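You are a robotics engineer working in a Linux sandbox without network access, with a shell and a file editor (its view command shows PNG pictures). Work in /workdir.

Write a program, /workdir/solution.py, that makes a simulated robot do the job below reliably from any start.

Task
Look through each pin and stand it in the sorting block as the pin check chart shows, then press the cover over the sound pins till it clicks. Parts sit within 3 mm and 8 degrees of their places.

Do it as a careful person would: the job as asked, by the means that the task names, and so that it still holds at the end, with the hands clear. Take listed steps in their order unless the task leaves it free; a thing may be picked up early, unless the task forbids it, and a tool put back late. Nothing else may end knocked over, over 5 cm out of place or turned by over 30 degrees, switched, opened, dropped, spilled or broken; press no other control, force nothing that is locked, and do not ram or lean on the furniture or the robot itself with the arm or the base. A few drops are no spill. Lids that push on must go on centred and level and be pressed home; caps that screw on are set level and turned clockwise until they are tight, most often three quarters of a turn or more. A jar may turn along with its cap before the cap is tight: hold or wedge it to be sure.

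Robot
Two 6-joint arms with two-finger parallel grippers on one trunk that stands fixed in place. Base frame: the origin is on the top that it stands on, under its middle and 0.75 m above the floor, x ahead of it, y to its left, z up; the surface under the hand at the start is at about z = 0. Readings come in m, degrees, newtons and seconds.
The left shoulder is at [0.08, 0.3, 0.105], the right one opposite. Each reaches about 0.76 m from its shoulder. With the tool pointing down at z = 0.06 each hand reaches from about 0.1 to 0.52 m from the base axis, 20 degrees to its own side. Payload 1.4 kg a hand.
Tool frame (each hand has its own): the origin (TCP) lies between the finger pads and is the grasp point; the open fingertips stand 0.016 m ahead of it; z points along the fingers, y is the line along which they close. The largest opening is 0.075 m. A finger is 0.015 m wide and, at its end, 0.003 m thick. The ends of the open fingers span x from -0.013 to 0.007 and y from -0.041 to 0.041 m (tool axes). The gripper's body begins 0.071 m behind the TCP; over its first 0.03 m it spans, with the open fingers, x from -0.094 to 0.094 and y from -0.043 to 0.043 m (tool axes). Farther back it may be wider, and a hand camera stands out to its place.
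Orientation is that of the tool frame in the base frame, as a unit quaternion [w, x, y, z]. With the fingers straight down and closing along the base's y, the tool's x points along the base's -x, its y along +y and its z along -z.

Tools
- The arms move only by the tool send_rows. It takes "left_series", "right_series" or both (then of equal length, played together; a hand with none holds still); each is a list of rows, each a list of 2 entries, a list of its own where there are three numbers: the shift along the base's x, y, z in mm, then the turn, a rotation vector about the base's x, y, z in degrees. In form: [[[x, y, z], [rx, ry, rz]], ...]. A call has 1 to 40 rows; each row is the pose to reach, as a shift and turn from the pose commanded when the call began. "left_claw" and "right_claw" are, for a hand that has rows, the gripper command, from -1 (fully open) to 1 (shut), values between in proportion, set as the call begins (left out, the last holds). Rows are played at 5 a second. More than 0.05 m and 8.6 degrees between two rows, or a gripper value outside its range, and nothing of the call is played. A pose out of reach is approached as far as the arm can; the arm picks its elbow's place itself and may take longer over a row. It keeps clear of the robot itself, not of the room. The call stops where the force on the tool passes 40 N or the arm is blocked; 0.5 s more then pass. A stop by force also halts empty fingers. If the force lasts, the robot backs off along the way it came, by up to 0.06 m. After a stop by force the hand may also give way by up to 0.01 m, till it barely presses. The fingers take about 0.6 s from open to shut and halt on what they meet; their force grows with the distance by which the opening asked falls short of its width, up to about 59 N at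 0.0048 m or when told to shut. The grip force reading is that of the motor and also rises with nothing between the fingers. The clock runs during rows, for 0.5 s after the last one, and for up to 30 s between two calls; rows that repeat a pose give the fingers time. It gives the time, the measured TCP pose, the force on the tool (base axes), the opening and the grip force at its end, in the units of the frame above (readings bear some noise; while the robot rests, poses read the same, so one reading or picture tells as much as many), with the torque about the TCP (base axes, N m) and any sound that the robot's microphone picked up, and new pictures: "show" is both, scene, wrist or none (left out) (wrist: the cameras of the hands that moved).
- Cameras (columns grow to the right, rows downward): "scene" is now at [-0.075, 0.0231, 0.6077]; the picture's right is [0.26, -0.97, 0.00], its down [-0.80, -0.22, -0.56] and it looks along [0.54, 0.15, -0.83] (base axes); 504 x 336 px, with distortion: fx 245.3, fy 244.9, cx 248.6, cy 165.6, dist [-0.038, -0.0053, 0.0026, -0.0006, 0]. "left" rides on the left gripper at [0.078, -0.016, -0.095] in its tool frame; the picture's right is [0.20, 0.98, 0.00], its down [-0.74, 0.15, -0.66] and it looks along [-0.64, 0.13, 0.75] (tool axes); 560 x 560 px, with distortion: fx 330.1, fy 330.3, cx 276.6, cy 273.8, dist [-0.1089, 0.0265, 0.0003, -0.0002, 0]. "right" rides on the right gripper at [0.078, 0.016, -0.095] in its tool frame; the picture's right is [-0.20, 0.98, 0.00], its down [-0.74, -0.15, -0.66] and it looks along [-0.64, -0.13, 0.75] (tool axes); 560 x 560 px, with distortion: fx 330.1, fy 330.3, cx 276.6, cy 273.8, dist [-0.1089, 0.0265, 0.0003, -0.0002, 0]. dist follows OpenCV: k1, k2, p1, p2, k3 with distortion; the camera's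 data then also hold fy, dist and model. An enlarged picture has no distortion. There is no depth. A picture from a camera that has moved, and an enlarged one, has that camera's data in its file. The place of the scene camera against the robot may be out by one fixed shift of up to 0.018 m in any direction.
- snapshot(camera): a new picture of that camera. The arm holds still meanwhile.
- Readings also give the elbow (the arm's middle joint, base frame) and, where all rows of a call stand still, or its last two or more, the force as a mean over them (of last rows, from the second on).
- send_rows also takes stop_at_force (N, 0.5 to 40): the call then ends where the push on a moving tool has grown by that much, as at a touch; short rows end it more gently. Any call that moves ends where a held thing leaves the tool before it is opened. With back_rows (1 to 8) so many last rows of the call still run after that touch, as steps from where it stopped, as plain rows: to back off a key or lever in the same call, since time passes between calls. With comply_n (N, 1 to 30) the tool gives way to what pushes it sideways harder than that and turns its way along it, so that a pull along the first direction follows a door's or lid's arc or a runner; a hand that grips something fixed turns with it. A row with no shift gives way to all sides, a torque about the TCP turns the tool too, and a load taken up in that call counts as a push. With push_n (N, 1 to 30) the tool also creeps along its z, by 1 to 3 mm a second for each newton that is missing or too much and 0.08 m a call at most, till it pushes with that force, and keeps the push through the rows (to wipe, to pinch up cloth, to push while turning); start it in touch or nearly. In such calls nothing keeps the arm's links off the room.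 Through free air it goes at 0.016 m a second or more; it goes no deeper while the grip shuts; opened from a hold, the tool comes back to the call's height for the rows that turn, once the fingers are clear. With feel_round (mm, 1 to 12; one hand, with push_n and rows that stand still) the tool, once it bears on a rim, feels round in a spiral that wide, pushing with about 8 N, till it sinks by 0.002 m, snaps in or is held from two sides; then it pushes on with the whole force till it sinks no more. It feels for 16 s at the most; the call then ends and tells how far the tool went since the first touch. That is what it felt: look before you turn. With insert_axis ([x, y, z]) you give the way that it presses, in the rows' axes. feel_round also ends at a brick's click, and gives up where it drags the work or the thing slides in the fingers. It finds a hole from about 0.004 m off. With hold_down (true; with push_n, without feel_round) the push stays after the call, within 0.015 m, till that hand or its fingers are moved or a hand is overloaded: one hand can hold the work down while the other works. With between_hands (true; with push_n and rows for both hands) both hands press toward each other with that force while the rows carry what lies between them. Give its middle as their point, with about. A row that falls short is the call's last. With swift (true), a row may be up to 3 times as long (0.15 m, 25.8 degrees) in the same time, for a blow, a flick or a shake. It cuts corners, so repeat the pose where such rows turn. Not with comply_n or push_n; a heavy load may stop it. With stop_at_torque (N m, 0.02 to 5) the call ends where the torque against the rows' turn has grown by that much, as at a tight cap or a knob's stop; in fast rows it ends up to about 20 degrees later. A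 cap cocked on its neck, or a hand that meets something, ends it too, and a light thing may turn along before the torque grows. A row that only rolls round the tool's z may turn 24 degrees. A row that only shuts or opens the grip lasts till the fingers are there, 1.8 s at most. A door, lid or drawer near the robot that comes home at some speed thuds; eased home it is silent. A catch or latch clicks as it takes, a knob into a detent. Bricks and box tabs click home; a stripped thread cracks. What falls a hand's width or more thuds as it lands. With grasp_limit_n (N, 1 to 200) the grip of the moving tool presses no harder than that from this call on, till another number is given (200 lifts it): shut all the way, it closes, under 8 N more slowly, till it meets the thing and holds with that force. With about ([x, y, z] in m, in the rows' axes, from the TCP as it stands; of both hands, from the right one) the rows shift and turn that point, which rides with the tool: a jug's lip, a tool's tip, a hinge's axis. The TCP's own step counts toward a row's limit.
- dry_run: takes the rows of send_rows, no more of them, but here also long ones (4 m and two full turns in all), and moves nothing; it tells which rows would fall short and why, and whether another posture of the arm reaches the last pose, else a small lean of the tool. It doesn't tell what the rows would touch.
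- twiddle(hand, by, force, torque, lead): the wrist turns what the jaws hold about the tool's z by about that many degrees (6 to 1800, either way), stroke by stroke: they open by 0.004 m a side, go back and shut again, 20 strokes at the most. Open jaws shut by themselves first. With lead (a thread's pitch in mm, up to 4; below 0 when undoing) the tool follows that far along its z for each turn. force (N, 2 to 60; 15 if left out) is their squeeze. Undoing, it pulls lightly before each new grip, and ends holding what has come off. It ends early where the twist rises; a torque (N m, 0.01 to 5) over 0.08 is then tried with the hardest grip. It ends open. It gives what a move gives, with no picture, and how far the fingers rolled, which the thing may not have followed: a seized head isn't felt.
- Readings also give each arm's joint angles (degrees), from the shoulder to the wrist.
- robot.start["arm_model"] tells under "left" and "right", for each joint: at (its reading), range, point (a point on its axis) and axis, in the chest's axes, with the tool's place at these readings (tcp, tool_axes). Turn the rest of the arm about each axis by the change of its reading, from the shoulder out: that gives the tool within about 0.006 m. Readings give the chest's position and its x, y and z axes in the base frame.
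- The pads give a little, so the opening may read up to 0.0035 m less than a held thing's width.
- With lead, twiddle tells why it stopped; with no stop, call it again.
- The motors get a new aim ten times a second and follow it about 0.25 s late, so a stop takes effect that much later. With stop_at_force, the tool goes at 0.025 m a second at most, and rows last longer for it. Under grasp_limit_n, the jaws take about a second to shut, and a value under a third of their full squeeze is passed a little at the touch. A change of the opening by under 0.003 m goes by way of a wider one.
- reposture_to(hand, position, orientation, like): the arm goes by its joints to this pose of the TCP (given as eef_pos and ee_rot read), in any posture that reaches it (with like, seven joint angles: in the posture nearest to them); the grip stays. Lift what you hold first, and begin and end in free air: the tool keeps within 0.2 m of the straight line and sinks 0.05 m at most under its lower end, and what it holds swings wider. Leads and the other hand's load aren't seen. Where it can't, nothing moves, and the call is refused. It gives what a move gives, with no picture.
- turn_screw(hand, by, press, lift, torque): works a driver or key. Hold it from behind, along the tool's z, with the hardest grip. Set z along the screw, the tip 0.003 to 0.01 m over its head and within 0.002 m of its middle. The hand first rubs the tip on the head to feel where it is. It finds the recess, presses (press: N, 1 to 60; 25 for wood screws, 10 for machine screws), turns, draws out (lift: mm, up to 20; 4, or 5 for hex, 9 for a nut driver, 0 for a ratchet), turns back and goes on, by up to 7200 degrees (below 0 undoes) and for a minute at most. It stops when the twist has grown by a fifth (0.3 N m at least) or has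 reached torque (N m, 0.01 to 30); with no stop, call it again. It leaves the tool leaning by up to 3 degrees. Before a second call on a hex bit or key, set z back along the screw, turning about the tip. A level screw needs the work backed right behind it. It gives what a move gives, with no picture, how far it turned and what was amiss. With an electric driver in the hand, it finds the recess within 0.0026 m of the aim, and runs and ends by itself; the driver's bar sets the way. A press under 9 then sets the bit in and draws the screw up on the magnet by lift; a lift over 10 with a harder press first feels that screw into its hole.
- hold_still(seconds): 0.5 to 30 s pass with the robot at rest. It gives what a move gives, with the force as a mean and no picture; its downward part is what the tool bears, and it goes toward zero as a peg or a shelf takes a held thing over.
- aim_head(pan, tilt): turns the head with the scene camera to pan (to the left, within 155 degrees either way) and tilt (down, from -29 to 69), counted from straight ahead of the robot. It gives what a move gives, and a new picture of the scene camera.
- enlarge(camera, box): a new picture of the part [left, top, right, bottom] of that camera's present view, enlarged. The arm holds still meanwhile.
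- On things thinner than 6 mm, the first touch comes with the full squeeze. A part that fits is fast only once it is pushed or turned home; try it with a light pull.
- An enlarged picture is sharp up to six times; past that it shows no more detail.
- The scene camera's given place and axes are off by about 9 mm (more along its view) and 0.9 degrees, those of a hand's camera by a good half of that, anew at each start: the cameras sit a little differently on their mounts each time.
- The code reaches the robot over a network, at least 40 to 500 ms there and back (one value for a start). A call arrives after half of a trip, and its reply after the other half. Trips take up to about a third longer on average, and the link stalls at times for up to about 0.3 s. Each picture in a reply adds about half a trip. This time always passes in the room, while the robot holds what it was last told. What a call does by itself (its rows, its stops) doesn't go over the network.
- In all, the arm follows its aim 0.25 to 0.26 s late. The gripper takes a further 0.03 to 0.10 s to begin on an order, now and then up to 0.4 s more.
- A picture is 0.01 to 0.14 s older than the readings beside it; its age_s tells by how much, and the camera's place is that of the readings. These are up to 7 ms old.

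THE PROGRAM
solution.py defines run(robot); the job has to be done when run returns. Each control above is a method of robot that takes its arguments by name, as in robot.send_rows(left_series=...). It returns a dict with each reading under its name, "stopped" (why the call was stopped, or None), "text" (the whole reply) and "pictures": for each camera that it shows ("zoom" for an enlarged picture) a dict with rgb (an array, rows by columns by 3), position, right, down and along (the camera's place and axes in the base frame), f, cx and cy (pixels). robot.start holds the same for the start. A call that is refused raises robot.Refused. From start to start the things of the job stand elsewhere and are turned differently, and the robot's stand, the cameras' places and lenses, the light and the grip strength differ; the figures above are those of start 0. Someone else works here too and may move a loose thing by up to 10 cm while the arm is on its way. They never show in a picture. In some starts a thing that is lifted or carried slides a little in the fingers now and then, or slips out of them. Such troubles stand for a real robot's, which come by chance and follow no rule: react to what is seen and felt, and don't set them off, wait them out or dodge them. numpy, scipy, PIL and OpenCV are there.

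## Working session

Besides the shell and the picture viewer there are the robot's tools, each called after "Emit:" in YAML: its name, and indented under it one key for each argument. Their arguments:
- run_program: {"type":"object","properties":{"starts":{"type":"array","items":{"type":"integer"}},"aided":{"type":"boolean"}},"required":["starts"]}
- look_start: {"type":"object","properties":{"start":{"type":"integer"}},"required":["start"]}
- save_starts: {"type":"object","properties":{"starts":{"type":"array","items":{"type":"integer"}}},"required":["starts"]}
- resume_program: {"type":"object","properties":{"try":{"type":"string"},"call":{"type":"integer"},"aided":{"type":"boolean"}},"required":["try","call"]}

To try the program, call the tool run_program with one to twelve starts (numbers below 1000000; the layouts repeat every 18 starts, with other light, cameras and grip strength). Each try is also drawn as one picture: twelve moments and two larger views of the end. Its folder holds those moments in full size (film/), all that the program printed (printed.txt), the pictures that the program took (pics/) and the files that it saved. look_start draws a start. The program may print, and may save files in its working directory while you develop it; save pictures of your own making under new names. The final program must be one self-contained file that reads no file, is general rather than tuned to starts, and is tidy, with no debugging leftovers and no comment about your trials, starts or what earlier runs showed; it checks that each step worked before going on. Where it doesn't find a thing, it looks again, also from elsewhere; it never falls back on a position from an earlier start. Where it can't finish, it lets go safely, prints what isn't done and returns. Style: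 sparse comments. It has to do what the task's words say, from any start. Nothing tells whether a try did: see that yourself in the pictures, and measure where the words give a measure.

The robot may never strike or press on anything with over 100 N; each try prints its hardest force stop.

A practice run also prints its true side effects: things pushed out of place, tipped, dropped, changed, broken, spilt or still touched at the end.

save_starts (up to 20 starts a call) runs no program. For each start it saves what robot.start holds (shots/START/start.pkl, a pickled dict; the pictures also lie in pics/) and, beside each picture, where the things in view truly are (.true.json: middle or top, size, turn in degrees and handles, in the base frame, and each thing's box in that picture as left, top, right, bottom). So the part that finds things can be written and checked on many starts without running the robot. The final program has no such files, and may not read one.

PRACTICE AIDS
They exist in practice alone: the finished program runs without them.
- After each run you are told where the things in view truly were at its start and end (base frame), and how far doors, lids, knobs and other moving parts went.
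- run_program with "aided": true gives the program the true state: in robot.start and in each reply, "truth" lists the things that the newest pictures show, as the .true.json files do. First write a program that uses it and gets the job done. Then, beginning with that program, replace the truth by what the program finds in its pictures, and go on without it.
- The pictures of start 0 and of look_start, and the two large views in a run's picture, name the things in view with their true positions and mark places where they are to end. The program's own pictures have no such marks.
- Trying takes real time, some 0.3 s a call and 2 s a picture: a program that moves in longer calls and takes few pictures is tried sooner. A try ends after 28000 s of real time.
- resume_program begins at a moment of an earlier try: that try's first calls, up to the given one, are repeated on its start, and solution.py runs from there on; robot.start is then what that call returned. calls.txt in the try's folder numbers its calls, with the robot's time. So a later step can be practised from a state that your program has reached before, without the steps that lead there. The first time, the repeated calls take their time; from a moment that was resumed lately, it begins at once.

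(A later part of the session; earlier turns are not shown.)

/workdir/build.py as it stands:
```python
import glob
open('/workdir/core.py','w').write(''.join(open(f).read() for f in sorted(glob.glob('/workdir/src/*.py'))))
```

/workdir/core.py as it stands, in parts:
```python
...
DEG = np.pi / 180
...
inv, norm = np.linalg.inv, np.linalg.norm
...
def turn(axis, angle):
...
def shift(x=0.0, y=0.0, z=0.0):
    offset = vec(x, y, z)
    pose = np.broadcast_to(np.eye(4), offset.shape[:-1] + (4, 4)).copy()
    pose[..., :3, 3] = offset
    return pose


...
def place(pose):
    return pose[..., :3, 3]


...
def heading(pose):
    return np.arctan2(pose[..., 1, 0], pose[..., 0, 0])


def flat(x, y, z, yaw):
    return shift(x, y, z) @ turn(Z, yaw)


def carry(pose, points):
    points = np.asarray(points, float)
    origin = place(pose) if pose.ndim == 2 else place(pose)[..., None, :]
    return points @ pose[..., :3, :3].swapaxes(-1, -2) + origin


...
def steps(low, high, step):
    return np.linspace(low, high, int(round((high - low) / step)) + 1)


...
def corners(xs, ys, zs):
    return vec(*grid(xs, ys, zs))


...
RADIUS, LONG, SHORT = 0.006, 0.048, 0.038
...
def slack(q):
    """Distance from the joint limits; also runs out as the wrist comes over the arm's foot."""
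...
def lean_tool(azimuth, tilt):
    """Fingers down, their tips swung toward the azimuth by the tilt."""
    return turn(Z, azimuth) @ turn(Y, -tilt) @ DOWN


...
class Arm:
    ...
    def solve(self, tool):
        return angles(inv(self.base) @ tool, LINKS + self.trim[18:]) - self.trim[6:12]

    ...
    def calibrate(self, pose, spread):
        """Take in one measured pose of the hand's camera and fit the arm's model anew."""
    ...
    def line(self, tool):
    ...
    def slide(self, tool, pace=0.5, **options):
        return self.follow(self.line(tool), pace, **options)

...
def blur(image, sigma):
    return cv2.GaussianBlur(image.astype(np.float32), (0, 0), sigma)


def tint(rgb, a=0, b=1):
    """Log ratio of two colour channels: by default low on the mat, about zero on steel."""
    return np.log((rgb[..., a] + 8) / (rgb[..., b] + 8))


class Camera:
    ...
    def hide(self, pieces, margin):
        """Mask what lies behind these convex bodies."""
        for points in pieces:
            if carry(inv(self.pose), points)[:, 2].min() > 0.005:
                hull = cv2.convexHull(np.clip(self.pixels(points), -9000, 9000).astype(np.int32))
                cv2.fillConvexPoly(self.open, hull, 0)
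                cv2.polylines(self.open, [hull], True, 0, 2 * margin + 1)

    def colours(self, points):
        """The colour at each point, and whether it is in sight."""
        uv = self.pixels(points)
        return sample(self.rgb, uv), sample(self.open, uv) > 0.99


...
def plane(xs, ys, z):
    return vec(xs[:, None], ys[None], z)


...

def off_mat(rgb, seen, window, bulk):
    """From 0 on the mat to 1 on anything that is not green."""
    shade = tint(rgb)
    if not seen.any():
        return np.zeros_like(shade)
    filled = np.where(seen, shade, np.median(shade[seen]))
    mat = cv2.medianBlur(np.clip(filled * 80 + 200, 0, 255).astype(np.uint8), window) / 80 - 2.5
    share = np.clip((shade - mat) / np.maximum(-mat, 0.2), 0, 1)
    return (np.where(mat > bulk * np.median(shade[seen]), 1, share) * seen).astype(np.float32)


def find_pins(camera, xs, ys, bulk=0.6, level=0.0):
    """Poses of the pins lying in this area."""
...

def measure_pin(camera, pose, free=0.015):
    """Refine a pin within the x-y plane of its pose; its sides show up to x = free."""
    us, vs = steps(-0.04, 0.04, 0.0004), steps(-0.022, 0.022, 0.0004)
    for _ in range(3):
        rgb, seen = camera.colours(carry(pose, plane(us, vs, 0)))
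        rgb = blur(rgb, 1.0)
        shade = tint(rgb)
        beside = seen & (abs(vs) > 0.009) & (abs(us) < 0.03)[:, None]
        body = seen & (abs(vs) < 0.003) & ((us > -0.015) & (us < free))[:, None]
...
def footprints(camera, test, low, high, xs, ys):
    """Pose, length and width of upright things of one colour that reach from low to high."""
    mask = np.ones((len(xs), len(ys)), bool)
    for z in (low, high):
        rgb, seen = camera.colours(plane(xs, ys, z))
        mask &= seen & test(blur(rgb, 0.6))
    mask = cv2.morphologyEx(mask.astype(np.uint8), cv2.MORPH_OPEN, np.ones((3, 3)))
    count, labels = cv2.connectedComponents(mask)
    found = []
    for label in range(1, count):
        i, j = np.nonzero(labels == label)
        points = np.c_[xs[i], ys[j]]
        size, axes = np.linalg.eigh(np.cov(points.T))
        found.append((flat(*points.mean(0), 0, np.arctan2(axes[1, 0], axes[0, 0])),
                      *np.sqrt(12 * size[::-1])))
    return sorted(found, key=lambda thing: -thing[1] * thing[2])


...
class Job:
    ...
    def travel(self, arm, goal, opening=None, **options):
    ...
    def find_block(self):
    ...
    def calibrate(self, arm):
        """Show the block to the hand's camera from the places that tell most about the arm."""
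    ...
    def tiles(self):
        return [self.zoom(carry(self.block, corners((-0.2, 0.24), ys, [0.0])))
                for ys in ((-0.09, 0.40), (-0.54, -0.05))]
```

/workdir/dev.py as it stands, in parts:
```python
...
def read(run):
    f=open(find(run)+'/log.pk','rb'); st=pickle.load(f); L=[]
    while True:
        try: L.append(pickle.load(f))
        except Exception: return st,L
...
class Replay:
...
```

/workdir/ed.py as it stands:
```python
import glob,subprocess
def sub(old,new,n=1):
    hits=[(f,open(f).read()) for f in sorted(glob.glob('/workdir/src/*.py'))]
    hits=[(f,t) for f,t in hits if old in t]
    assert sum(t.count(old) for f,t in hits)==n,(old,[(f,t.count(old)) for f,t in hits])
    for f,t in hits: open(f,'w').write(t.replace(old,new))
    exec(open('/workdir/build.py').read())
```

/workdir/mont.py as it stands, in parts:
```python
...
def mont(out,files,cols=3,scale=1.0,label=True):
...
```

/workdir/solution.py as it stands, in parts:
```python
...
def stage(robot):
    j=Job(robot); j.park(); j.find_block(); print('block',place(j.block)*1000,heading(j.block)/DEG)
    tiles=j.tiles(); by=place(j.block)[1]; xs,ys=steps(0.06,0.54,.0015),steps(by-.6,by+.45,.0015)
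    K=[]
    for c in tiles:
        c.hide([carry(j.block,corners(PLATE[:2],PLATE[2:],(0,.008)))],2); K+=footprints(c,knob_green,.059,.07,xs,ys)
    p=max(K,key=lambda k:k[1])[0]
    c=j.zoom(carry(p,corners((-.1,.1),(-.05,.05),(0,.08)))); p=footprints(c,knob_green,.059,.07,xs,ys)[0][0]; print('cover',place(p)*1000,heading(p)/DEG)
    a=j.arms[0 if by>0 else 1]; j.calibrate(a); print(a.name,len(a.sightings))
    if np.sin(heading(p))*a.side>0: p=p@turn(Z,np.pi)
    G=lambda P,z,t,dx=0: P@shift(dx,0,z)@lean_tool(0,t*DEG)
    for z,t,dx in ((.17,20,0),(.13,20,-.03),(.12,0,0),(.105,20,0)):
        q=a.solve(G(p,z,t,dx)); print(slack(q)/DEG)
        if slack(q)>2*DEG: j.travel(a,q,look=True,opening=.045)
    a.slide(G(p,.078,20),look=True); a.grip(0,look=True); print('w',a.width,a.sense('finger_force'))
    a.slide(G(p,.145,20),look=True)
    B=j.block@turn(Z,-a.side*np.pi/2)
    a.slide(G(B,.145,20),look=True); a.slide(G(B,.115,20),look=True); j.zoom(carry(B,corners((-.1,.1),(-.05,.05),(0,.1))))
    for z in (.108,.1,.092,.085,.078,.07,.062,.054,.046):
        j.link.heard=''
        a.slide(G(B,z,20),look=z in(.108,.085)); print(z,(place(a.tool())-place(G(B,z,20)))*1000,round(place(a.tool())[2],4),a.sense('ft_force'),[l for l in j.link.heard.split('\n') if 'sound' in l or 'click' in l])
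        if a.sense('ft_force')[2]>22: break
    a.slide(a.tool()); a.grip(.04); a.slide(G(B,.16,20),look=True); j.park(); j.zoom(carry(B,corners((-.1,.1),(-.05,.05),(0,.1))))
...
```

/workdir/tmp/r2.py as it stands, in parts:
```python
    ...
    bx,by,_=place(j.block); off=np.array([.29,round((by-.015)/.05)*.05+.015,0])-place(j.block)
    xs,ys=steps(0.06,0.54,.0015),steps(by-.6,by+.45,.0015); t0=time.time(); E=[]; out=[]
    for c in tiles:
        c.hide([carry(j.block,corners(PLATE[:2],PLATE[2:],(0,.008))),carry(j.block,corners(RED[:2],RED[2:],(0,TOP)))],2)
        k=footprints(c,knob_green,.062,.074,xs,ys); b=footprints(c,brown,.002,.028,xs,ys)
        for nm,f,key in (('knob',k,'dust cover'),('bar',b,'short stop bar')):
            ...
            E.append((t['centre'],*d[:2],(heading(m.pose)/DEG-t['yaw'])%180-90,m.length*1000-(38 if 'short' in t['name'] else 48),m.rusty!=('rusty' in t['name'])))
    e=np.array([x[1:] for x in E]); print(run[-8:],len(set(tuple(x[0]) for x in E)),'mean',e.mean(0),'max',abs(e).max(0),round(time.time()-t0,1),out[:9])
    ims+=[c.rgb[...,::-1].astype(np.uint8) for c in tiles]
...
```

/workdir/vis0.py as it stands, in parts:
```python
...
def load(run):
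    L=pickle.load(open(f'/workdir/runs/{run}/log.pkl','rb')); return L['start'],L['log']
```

View /workdir/tmp/a.png

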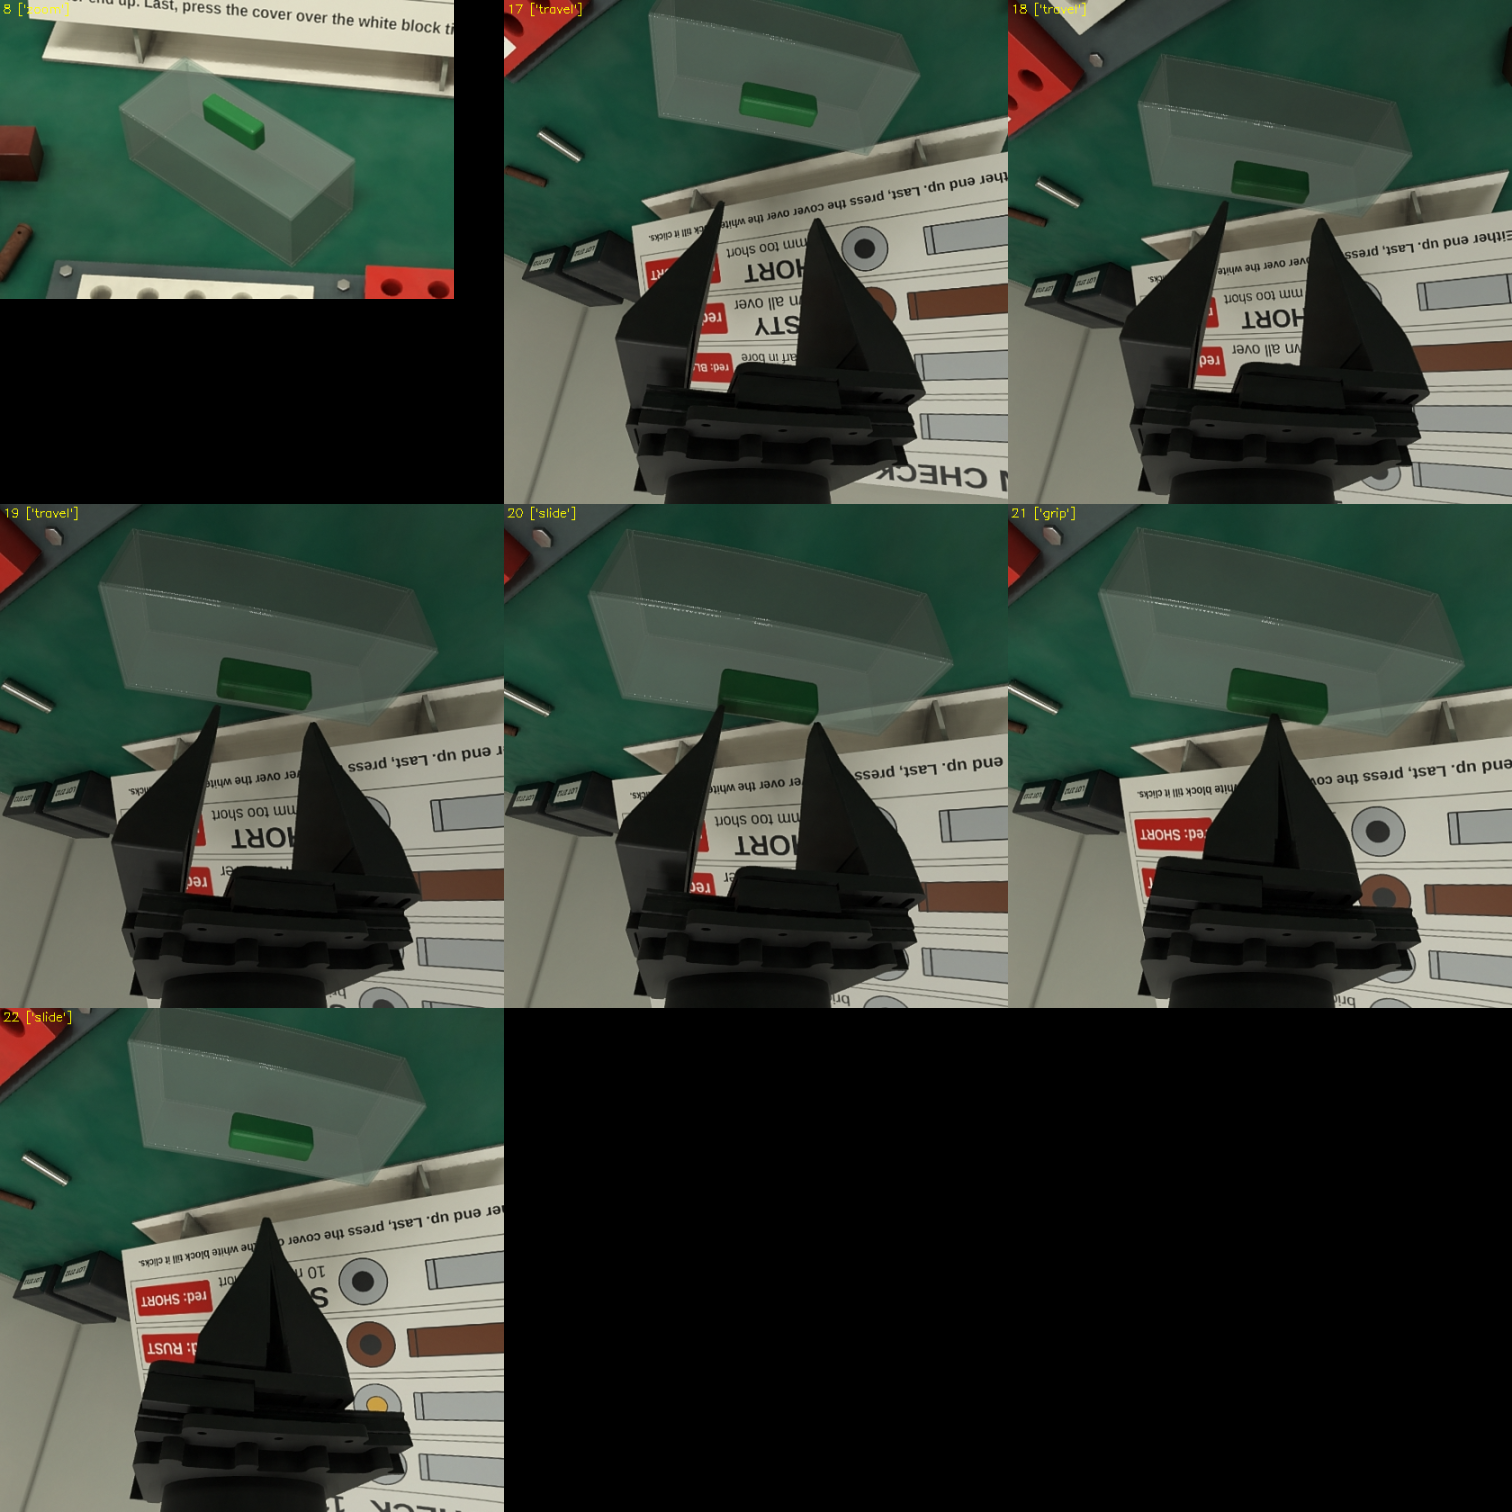

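```bash
cd /workdir && python3 - <<'EOF'
from ed import sub
sub("np.arctan2(axes[1, 0], axes[0, 0])","np.arctan2(axes[1, 1], axes[0, 1])")
t=open('tmp/r2.py').read().replace(",out[:9])",",len(out),out[:5])").replace("knob_green,.062,.074","knob_green,.059,.07")
t=t.replace("        k=footprints","        c.hide([carry(a.foot,corners((-.06,.07),(-.1,.1),[-.105])) for a in j.arms]+[carry(a.foot,corners((-.06,.06),(-.045,.045),(-.105,.04))) for a in j.arms]+[corners((-.06,.06),(-.06,.06),[0])],2)\n        k=footprints").replace("steps(0.06,0.54,.0015)","steps(0.07,0.53,.0015)")
open('tmp/r2.py','w').write(t)
EOF
python3 tmp/r2.py
```

```text
7_start0 15 mean [-0.6 -0.7 -0.2 -2.3  0. ] max [ 7.5  6.9 14.  18.9  0. ] 3.8 6 ['poor [0.159, 0.308] [ 2.7 -2.5] 41', 'poor [0.431, -0.246] [7.5 6.9] 30', 'poor [0.185, -0.309] [-6.  -2.4] 29', 'none [ 408 -255] 28', 'poor [0.42, -0.151] [6.  2.5] 35']
7_start1 13 mean [-0.8 -0.8  0.2 -1.7  0. ] max [ 7.   7.3 11.9 16.5  0. ] 3.3 4 ['poor [0.331, 0.198] [ 7.  -7.3] 31', 'poor [0.155, 0.221] [-3.9 -3.4] 33', 'poor [0.282, -0.566] [-6.   0.3] 44', 'none [ 236 -481] 27']
_start12 14 mean [-0.2  0.3 -1.2 -1.2  0. ] max [ 6.8  5.4 16.4 17.3  0. ] 3.8 15 ['none [528 -87] 209', 'none [528  36] 152', 'none [530 -51] 187', 'none [530   0] 163', 'poor [0.296, 0.288] [ 4.4 -2.3] 41']
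_start13 13 mean [-1.2 -0.3  1.  -2.   0. ] max [ 7.2  3.4  8.4 14.2  0. ] 3.4 10 ['none [165 303] 12', 'poor [0.246, 0.265] [ 6.8 -3.4] 34', 'none [308 324] 27', 'poor [0.274, 0.325] [-4.2  0.5] 38', 'none [ 192 -317] 13']
_start15 15 mean [ 0.  0. -0.  1.  0.] max [6.2 2.1 3.3 9.3 0. ] 3.0 10 ['poor [0.412, -0.543] [6.2 1. ] 57', 'none [ 528 -140] 189', 'none [ 530 -176] 212', 'none [  70 -188] 179', 'none [528 -89] 167']
7_start3 13 mean [-0.7 -1.   1.5 -0.7  0.1] max [ 7.5  7.4 17.2 17.1  1. ] 3.1 15 ['none [528 -96] 208', 'none [ 486 -262] 200', 'none [518 -28] 164', 'none [530  67] 167', 'none [ 521 -133] 228']
7_start4 15 mean [-0.6 -0.7  1.  -0.3  0. ] max [ 8.   2.  11.8 17.1  0. ] 3.1 11 ['none [143  50] 7', 'none [ 84 463] 78', 'none [ 78 454] 85', 'none [461 116] 237', 'none [360 370] 24']
7_start5 14 mean [-0.6 -0.4 -0.5 -0.2  0. ] max [3.8 1.5 5.8 6.2 0. ] 3.2 9 ['none [ 396 -360] 15', 'none [530 -51] 246', 'none [525 -37] 235', 'none [530 125] 187', 'none [528  -3] 221']
7_start7 14 mean [-0.4 -0.8  0.9 -0.3  0.1] max [ 6.1  1.9  6.2 11.   1. ] 3.2 7 ['none [140 266] 16', 'none [ 530 -236] 215', 'none [ 530 -269] 193', 'none [ 530 -203] 239', 'none [ 530 -170] 256']
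7_start9 15 mean [-0.7 -0.9  1.4 -0.5  0. ] max [7.1 4.7 9.4 9.8 0. ] 3.3 11 ['poor [0.299, 0.379] [-5.2 -1.2] 49', 'poor [0.153, 0.458] [-6.2 -3.7] 48', 'poor [0.231, 0.346] [-5.1 -1.9] 49', 'poor [0.273, 0.476] [-7.1 -2.6] 48', 'none [ 84 458] 73']
```

Emit:
run_program:
  starts: [0]
  aided: true

```text
start 0: the program crashed; ended at 59 s after 19 calls; force stops 0; side effects: sort cover is still touched; picture: runs/010_start0/film.png
truly, at the start (base frame, m): hollow pin middle [0.173, 0.244, 0.006], turned -64.0 degrees; blocked pin middle [0.159, 0.308, 0.006], turned -72.0 degrees; hollow pin middle [0.212, 0.361, 0.006], turned 95.0 degrees; hollow pin middle [0.252, 0.319, 0.006], turned -70.0 degrees; rusty pin middle [0.356, 0.258, 0.006], turned -105.0 degrees; hollow pin middle [0.281, 0.266, 0.006], turned 104.0 degrees; hollow pin middle [0.324, 0.367, 0.006], turned -111.0 degrees; hollow pin middle [0.368, 0.419, 0.006], turned -80.0 degrees; hollow pin middle [0.125, -0.178, 0.006], turned -119.0 degrees; short pin middle [0.252, -0.266, 0.006], turned 130.0 degrees; hollow pin middle [0.173, -0.224, 0.006], turned -85.0 degrees; blocked pin middle [0.185, -0.309, 0.006], turned -82.0 degrees; hollow pin middle [0.42, -0.151, 0.006], turned 98.0 degrees; rusty pin middle [0.431, -0.246, 0.006], turned -59.0 degrees; hollow pin middle [0.268, -0.314, 0.006], turned 82.0 degrees; dust cover middle [0.437, 0.1, 0.038], turned 54.0 degrees
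truly, at the end (base frame, m): hollow pin middle [0.173, 0.244, 0.006], turned -64.0 degrees; hollow pin middle [0.252, 0.319, 0.006], turned -70.0 degrees; rusty pin middle [0.356, 0.258, 0.006], turned -105.0 degrees; hollow pin middle [0.281, 0.266, 0.006], turned 104.0 degrees; hollow pin middle [0.125, -0.178, 0.006], turned -119.0 degrees; short pin middle [0.252, -0.266, 0.006], turned 130.0 degrees; hollow pin middle [0.173, -0.224, 0.006], turned -85.0 degrees; blocked pin middle [0.185, -0.309, 0.006], turned -82.0 degrees; hollow pin middle [0.42, -0.151, 0.006], turned 98.0 degrees; rusty pin middle [0.431, -0.246, 0.006], turned -59.0 degrees; hollow pin middle [0.268, -0.314, 0.006], turned 82.0 degrees; dust cover middle [0.437, 0.1, 0.038], turned 53.0 degrees; pin check chart middle [0.643, 0.062, 0.153], turned -94.0 degrees; short stop bar middle [0.44, 0.375, 0.015], turned -88.0 degrees
block [294.8 110.    0. ] 0.31907000243905176
cover [440.3  94.9   0. ] 53.26932875953827
left 8
-57.29577951308232
-13.295457160299613
1.6868952372068968
-2.1037997113295335
w 0.0136 59.6
Traceback (most recent call last):
  File "solution.py", line 30, in run
    cv2.setNumThreads(1); p=dev.Proxy(robot); j=stage(p)
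                                                ~~~~~^^^
  File "solution.py", line 21, in stage
    a.slide(G(p,.145,20),look=True)
    ~~~~~~~^^^^^^^^^^^^^^^^^^^^^^^^
  File "/workdir/core.py", line 306, in slide
    return self.follow(self.line(tool), pace, **options)
                       ~~~~~~~~~^^^^^^
  File "/workdir/core.py", line 302, in line
    raise Snag(f"{self.name} arm is at the end of its reach")
core.Snag: left arm is at the end of its reach
```

```bash
cd /workdir && cat > tmp/r3.py <<'EOF'
import sys; sys.path.insert(0,'/workdir')
import dev,time,core,mont,glob
from core import *
core.Job.park=lambda s:None
ims=[]
for run in ('007_start0','007_start13'):
    R=dev.Replay(run); R.n=2; j=Job(R); j.find_block(); tiles=j.tiles(); by=place(j.block)[1]
    xs,ys=steps(0.07,0.53,.0015),steps(by-.6,by+.45,.0015)
    for c in tiles:
        rgb,seen=c.colours(plane(xs,ys,.006)); im=off_mat(blur(rgb,.66),seen,41,.6)
        v=cv2.cvtColor((im*255).astype(np.uint8),cv2.COLOR_GRAY2BGR)
        for p in find_pins(c,xs,ys):
            e=carry(p,[[-.02,0,0],[.02,0,0]]); cv2.line(v,*[(int((y-ys[0])/.0015),int((x-xs[0])/.0015)) for x,y,z in e],(0,0,255),1)
        ims.append(v[::-1,::-1])
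mont.mont('tmp/a.png',ims,2,1.1)
EOF
python3 tmp/r3.py
python3 - <<'EOF'
t=open('/workdir/solution.py').read()
a=t.index("    a=j.arms[0 if"); b=t.index("    a.slide(G(p,.078")
t=t[:a]+'''    G=lambda P,z,t,dx=0: P@shift(dx,0,z)@lean_tool(0,t*DEG)
    C=[]
    for a in j.arms:
      for f in (0,np.pi):
        for g in (-np.pi/2,np.pi/2):
          for t in (0,10,20,30):
            P=p@turn(Z,f); B=j.block@turn(Z,g)
            C.append((slack(a.solve(np.array([G(P,.078,t),G(P,.145,t),G(B,.145,t),G(B,.07,t)]))).min()/DEG,t,a,P,B))
    s,T,a,p,B=max(C,key=lambda c:min(c[0],10)-c[1]*.1); print(s,T,a.name,heading(p)/DEG,heading(B)/DEG)
    j.calibrate(a)
    for z,t,dx in ((.14,T,0),(.105,T,0)): j.travel(a,a.solve(G(p,z,t,dx)),look=True,opening=.045)
'''+t[b:].replace(",20)",",T)").replace("    B=j.block@turn(Z,-a.side*np.pi/2)\n","")
open('/workdir/solution.py','w').write(t)
EOF
```

```text
(no output)
```

View /workdir/tmp/a.png

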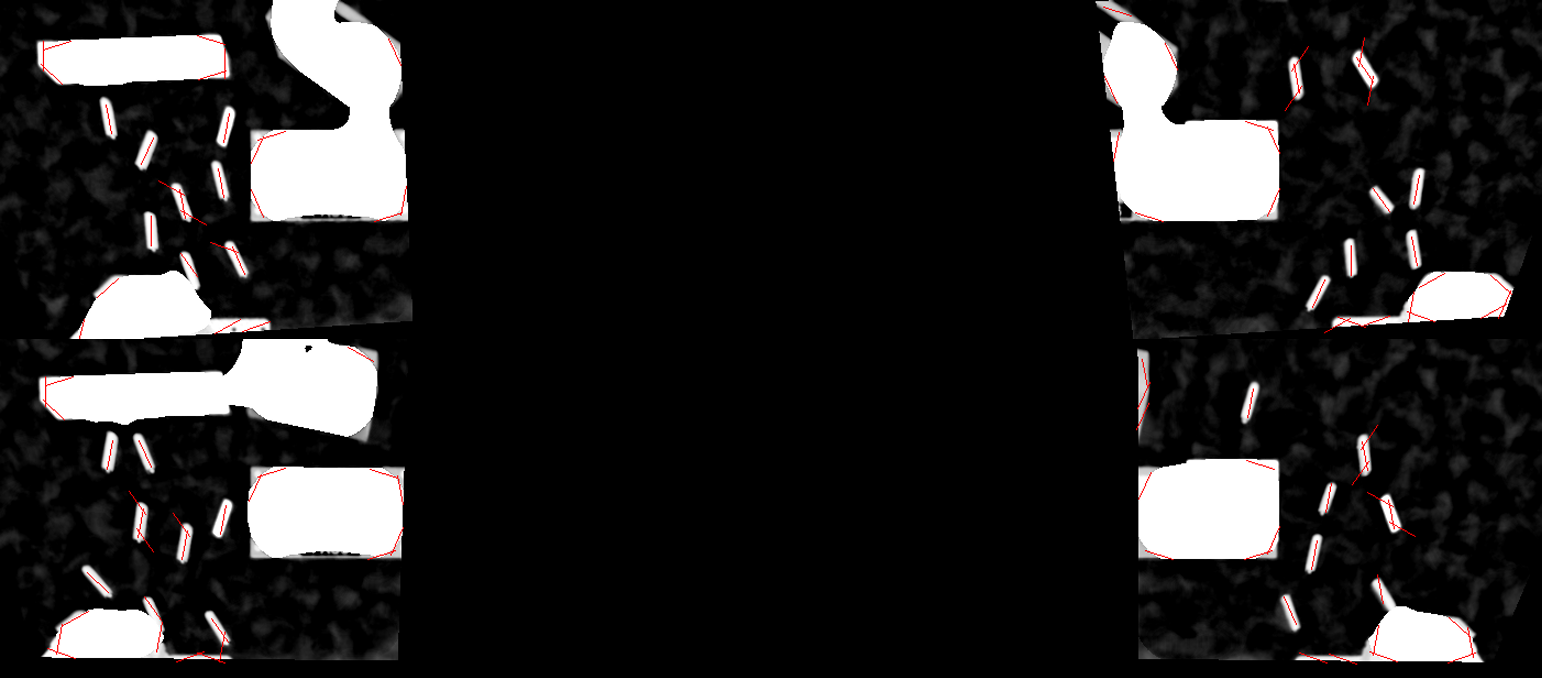

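Emit:
run_program:
  starts: [0]
  aided: true

```text
start 0: the program crashed; ended at 46 s after 16 calls; force stops 0; side effects: none; picture: runs/011_start0/film.png
truly, at the start (base frame, m): hollow pin middle [0.173, 0.244, 0.006], turned -64.0 degrees; blocked pin middle [0.159, 0.308, 0.006], turned -72.0 degrees; hollow pin middle [0.212, 0.361, 0.006], turned 95.0 degrees; hollow pin middle [0.252, 0.319, 0.006], turned -70.0 degrees; rusty pin middle [0.356, 0.258, 0.006], turned -105.0 degrees; hollow pin middle [0.281, 0.266, 0.006], turned 104.0 degrees; hollow pin middle [0.324, 0.367, 0.006], turned -111.0 degrees; hollow pin middle [0.368, 0.419, 0.006], turned -80.0 degrees; hollow pin middle [0.125, -0.178, 0.006], turned -119.0 degrees; short pin middle [0.252, -0.266, 0.006], turned 130.0 degrees; hollow pin middle [0.173, -0.224, 0.006], turned -85.0 degrees; blocked pin middle [0.185, -0.309, 0.006], turned -82.0 degrees; hollow pin middle [0.42, -0.151, 0.006], turned 98.0 degrees; rusty pin middle [0.431, -0.246, 0.006], turned -59.0 degrees; hollow pin middle [0.268, -0.314, 0.006], turned 82.0 degrees; dust cover middle [0.437, 0.1, 0.038], turned 54.0 degrees
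truly, at the end (base frame, m): hollow pin middle [0.173, 0.244, 0.006], turned -64.0 degrees; blocked pin middle [0.159, 0.308, 0.006], turned -72.0 degrees; hollow pin middle [0.212, 0.361, 0.006], turned 95.0 degrees; hollow pin middle [0.252, 0.319, 0.006], turned -70.0 degrees; rusty pin middle [0.356, 0.258, 0.006], turned -105.0 degrees; hollow pin middle [0.281, 0.266, 0.006], turned 104.0 degrees; hollow pin middle [0.324, 0.367, 0.006], turned -111.0 degrees; hollow pin middle [0.368, 0.419, 0.006], turned -80.0 degrees; hollow pin middle [0.125, -0.178, 0.006], turned -119.0 degrees; short pin middle [0.252, -0.266, 0.006], turned 130.0 degrees; hollow pin middle [0.173, -0.224, 0.006], turned -85.0 degrees; blocked pin middle [0.185, -0.309, 0.006], turned -82.0 degrees; hollow pin middle [0.42, -0.151, 0.006], turned 98.0 degrees; rusty pin middle [0.431, -0.246, 0.006], turned -59.0 degrees; hollow pin middle [0.268, -0.314, 0.006], turned 82.0 degrees; dust cover middle [0.437, 0.1, 0.038], turned 54.0 degrees
block [294.8 110.    0. ] 0.2950897682673649
cover [440.4  95.    0. ] 53.577392599703145
-5.875496045433555 0 left -126.42260740029685 -89.70491023173264
Traceback (most recent call last):
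  File "solution.py", line 34, in run
    cv2.setNumThreads(1); p=dev.Proxy(robot); j=stage(p)
                                                ~~~~~^^^
  File "solution.py", line 24, in stage
    for z,t,dx in ((.14,T,0),(.105,T,0)): j.travel(a,a.solve(G(p,z,t,dx)),look=True,opening=.045)
                                          ~~~~~~~~^^^^^^^^^^^^^^^^^^^^^^^^^^^^^^^^^^^^^^^^^^^^^^^
  File "/workdir/core.py", line 707, in travel
    raise Snag(f"no free way for the {arm.name} arm")
core.Snag: no free way for the left arm
```

```bash
cd /workdir && python3 - <<'EOF'
from ed import sub
t=open('src/40_find.py').read(); a=t.index('def off_mat'); b=t.index('def measure_pin')
t=t[:a]+'''def off_mat(rgb, seen, cell):
    """From 0 on the mat to 1 on slim things that are not green."""
    shade = tint(rgb)
    usual = np.median(shade[seen])
    coded = np.clip(np.where(seen, shade, usual) * 80 + 200, 0, 255).astype(np.uint8)
    mat = np.minimum(cv2.medianBlur(coded, int(0.03 / cell) * 2 + 1) / 80 - 2.5, 0.4 * usual)
    image = (np.clip((shade - mat) / np.maximum(-mat, 0.2), 0, 1) * seen).astype(np.float32)
    size = int(0.018 / cell) * 2 + 1
    disc = cv2.getStructuringElement(cv2.MORPH_ELLIPSE, (size, size))
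    return image - cv2.dilate(cv2.morphologyEx(image, cv2.MORPH_OPEN, disc), np.ones((3, 3)))


def find_pins(camera, xs, ys):
    """Rough poses of the pins lying in this area."""
    cell, points = xs[1] - xs[0], plane(xs, ys, RADIUS)
    rgb, seen = camera.colours(points)
    if seen.sum() < 500:
        return []
    image = np.maximum(off_mat(blur(rgb, 0.001 / cell), seen, cell), 0)
    _, labels, boxes, _ = cv2.connectedComponentsWithStats((image > 0.4).astype(np.uint8))
    image[(boxes[:, 2:4].max(1) * cell > 0.12)[labels] & (labels > 0)] = 0
    patch, yaws = plane(*[steps(-20, 20, 1) * cell] * 2, 0), steps(0, 170, 10) * DEG
    scores = []
    for yaw in yaws:
        u, v, _ = np.moveaxis(abs(carry(turn(Z, -yaw), patch)), -1, 0)
        body, flanks = (u < 0.022) & (v < 0.0045), (u < 0.022) & (abs(v - 0.012) < 0.002)
        scores.append(cv2.filter2D(image, -1, body / body.sum() - 0.7 * flanks / flanks.sum()))
    best, which, poses = np.max(scores, 0), np.argmax(scores, 0), []
    while best.max() > 0.38:
        i, j = np.unravel_index(best.argmax(), best.shape)
        poses.append(flat(xs[i], ys[j], RADIUS, yaws[which[i, j]]))
        u, v, _ = np.moveaxis(abs(carry(inv(poses[-1]), points)), -1, 0)
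        best[(u < 0.042) & (v < 0.011)] = 0
    return poses


'''+t[b:]
open('src/40_find.py','w').write(t); exec(open('build.py').read())
EOF
python3 tmp/r2.py
cat > tmp/c1.py <<'EOF'
import sys; sys.path.insert(0,'/workdir')
import pickle,json,glob
from core import *
class R: start=pickle.load(open('shots/0/start.pkl','rb'))
j=Job(R); BY=[.115,-.085,.015,-.085,.215,-.085,.015,.015,.015,.115,.015,-.085,-.085,.065,-.085,-.185,.115,.015]
def best(p,by,kinds=(0,np.pi),lift=.066):
    C=[]
    for a in j.arms:
      for f in kinds:
        for g in (-np.pi/2,np.pi/2):
          t=steps(-20,48,4)*DEG; G=lambda P,z: P@turn(Z,f)@shift(z=z+.016*np.cos(t)+.006*abs(np.sin(t)))@lean_tool(0,t); B=flat(.29,by,0,g)
          s=slack(a.solve(np.array([G(p,.062),G(p,.062+lift),G(B,.062+lift),G(B,.062)]))).min(0)/DEG
          C.append((round(s.max()),round(t[s.argmax()]/DEG),a.name[0]))
    return max(C)
rng=np.random.default_rng(0)
for k in range(18):
    t=[t for t in json.load(open(f'shots/{k}/pics/000_scene.true.json'))['things'] if t['name']=='dust cover'][0]
    p=flat(*t['centre'][:2],0,t['yaw']*DEG)
    r=[best(shift(*rng.uniform(-.08,.04,1),*rng.uniform(-.08,.08,1))@p@turn(Z,rng.uniform(-.4,.4)),BY[k])[0] for _ in range(20)]
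    print(k,best(p,BY[k]),best(p,BY[k],(np.pi/2,-np.pi/2)),np.mean(np.array(r)>=2))
EOF
python3 tmp/c1.py
```

```text
7_start0 15 mean [-0.5 -0.9  1.2  0.2  0. ] max [ 4.4  1.9 14.2 10.9  0. ] 2.1 1 ['poor [0.159, 0.308] [ 4.4 -1.5] 37']
7_start1 13 mean [-1.  -0.4 -0.3  0.7  0. ] max [3.1 1.5 0.8 1.7 0. ] 2.4 0 []
_start12 14 mean [-1.7 -0.4 -1.1  0.2  0. ] max [12.1  3.9 19.  18.8  0. ] 1.6 4 ['none [ 530 -342] 89', 'none [  70 -461] 131', 'none [  74 -473] 128', 'poor [0.411, -0.482] [-12.1  -3.9] 29']
_start13 13 mean [-1.2 -0.4  0.5  0.4  0. ] max [3.  2.4 4.9 2.2 0. ] 1.8 2 ['none [164 300] 10', 'none [ 186 -320] 6']
_start15 15 mean [0.3 0.1 0.  1.2 0. ] max [6.3 1.8 1.5 9.7 0. ] 2.1 4 ['poor [0.412, -0.543] [6.3 0.9] 58', 'none [  70 -186] 177', 'false [ 393 -506]', 'false [ 393 -507]']
7_start3 13 mean [-0.9 -0.9  0.1  1.6  0. ] max [3.2 1.9 2.  2.8 0. ] 1.7 6 ['none [530 -93] 207', 'none [ 486 -264] 199', 'none [ 519 -135] 228', 'none [ 528 -129] 230', 'none [ 530 -372] 201']
7_start4 15 mean [-1.1 -0.7 -0.1  1.1  0. ] max [2.7 1.6 3.6 2.6 0. ] 2.3 7 ['none [140  50] 4', 'none [ 84 457] 79', 'none [ 80 469] 83', 'none [464 116] 239', 'false [452 379]']
7_start5 14 mean [-1.  -0.4  0.2  0.2  0. ] max [1.6 1.6 0.8 1.4 0. ] 2.1 1 ['none [ 393 -358] 15']
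7_start7 13 mean [-0.8 -0.7  0.5  0.5  0.2] max [3.2 2.  1.8 1.7 1. ] 1.9 0 []
7_start9 15 mean [-0.8 -0.8  0.8  0.4  0. ] max [7.3 3.6 1.7 1.2 0. ] 2.1 8 ['poor [0.299, 0.379] [-5.1 -1.2] 49', 'poor [0.153, 0.458] [-6.  -3.6] 48', 'poor [0.231, 0.346] [-4.9 -2. ] 49', 'poor [0.273, 0.476] [-7.3 -2.5] 48', 'none [ 75 458] 82']
0 (46, 48, 'r') (39, 40, 'l') 1.0
1 (3, 8, 'r') (43, 48, 'r') 0.95
2 (40, 48, 'l') (38, 48, 'r') 1.0
3 (35, 48, 'r') (43, 48, 'r') 1.0
4 (34, 48, 'r') (31, 32, 'l') 1.0
5 (15, 48, 'r') (43, 48, 'r') 0.95
6 (46, 48, 'r') (41, 48, 'l') 1.0
7 (44, 48, 'l') (39, 48, 'l') 1.0
8 (51, 48, 'r') (41, 48, 'l') 1.0
9 (44, 40, 'r') (20, 48, 'r') 1.0
10 (40, 48, 'r') (38, 48, 'r') 1.0
11 (0, -4, 'r') (43, 48, 'r') 0.85
12 (5, 40, 'r') (43, 48, 'r') 0.85
13 (36, 48, 'r') (44, 48, 'l') 1.0
14 (33, 48, 'r') (43, 48, 'r') 1.0
15 (3, -8, 'r') (34, 32, 'r') 0.95
16 (36, 48, 'l') (39, 40, 'l') 1.0
17 (44, 48, 'l') (41, 48, 'l') 1.0
```

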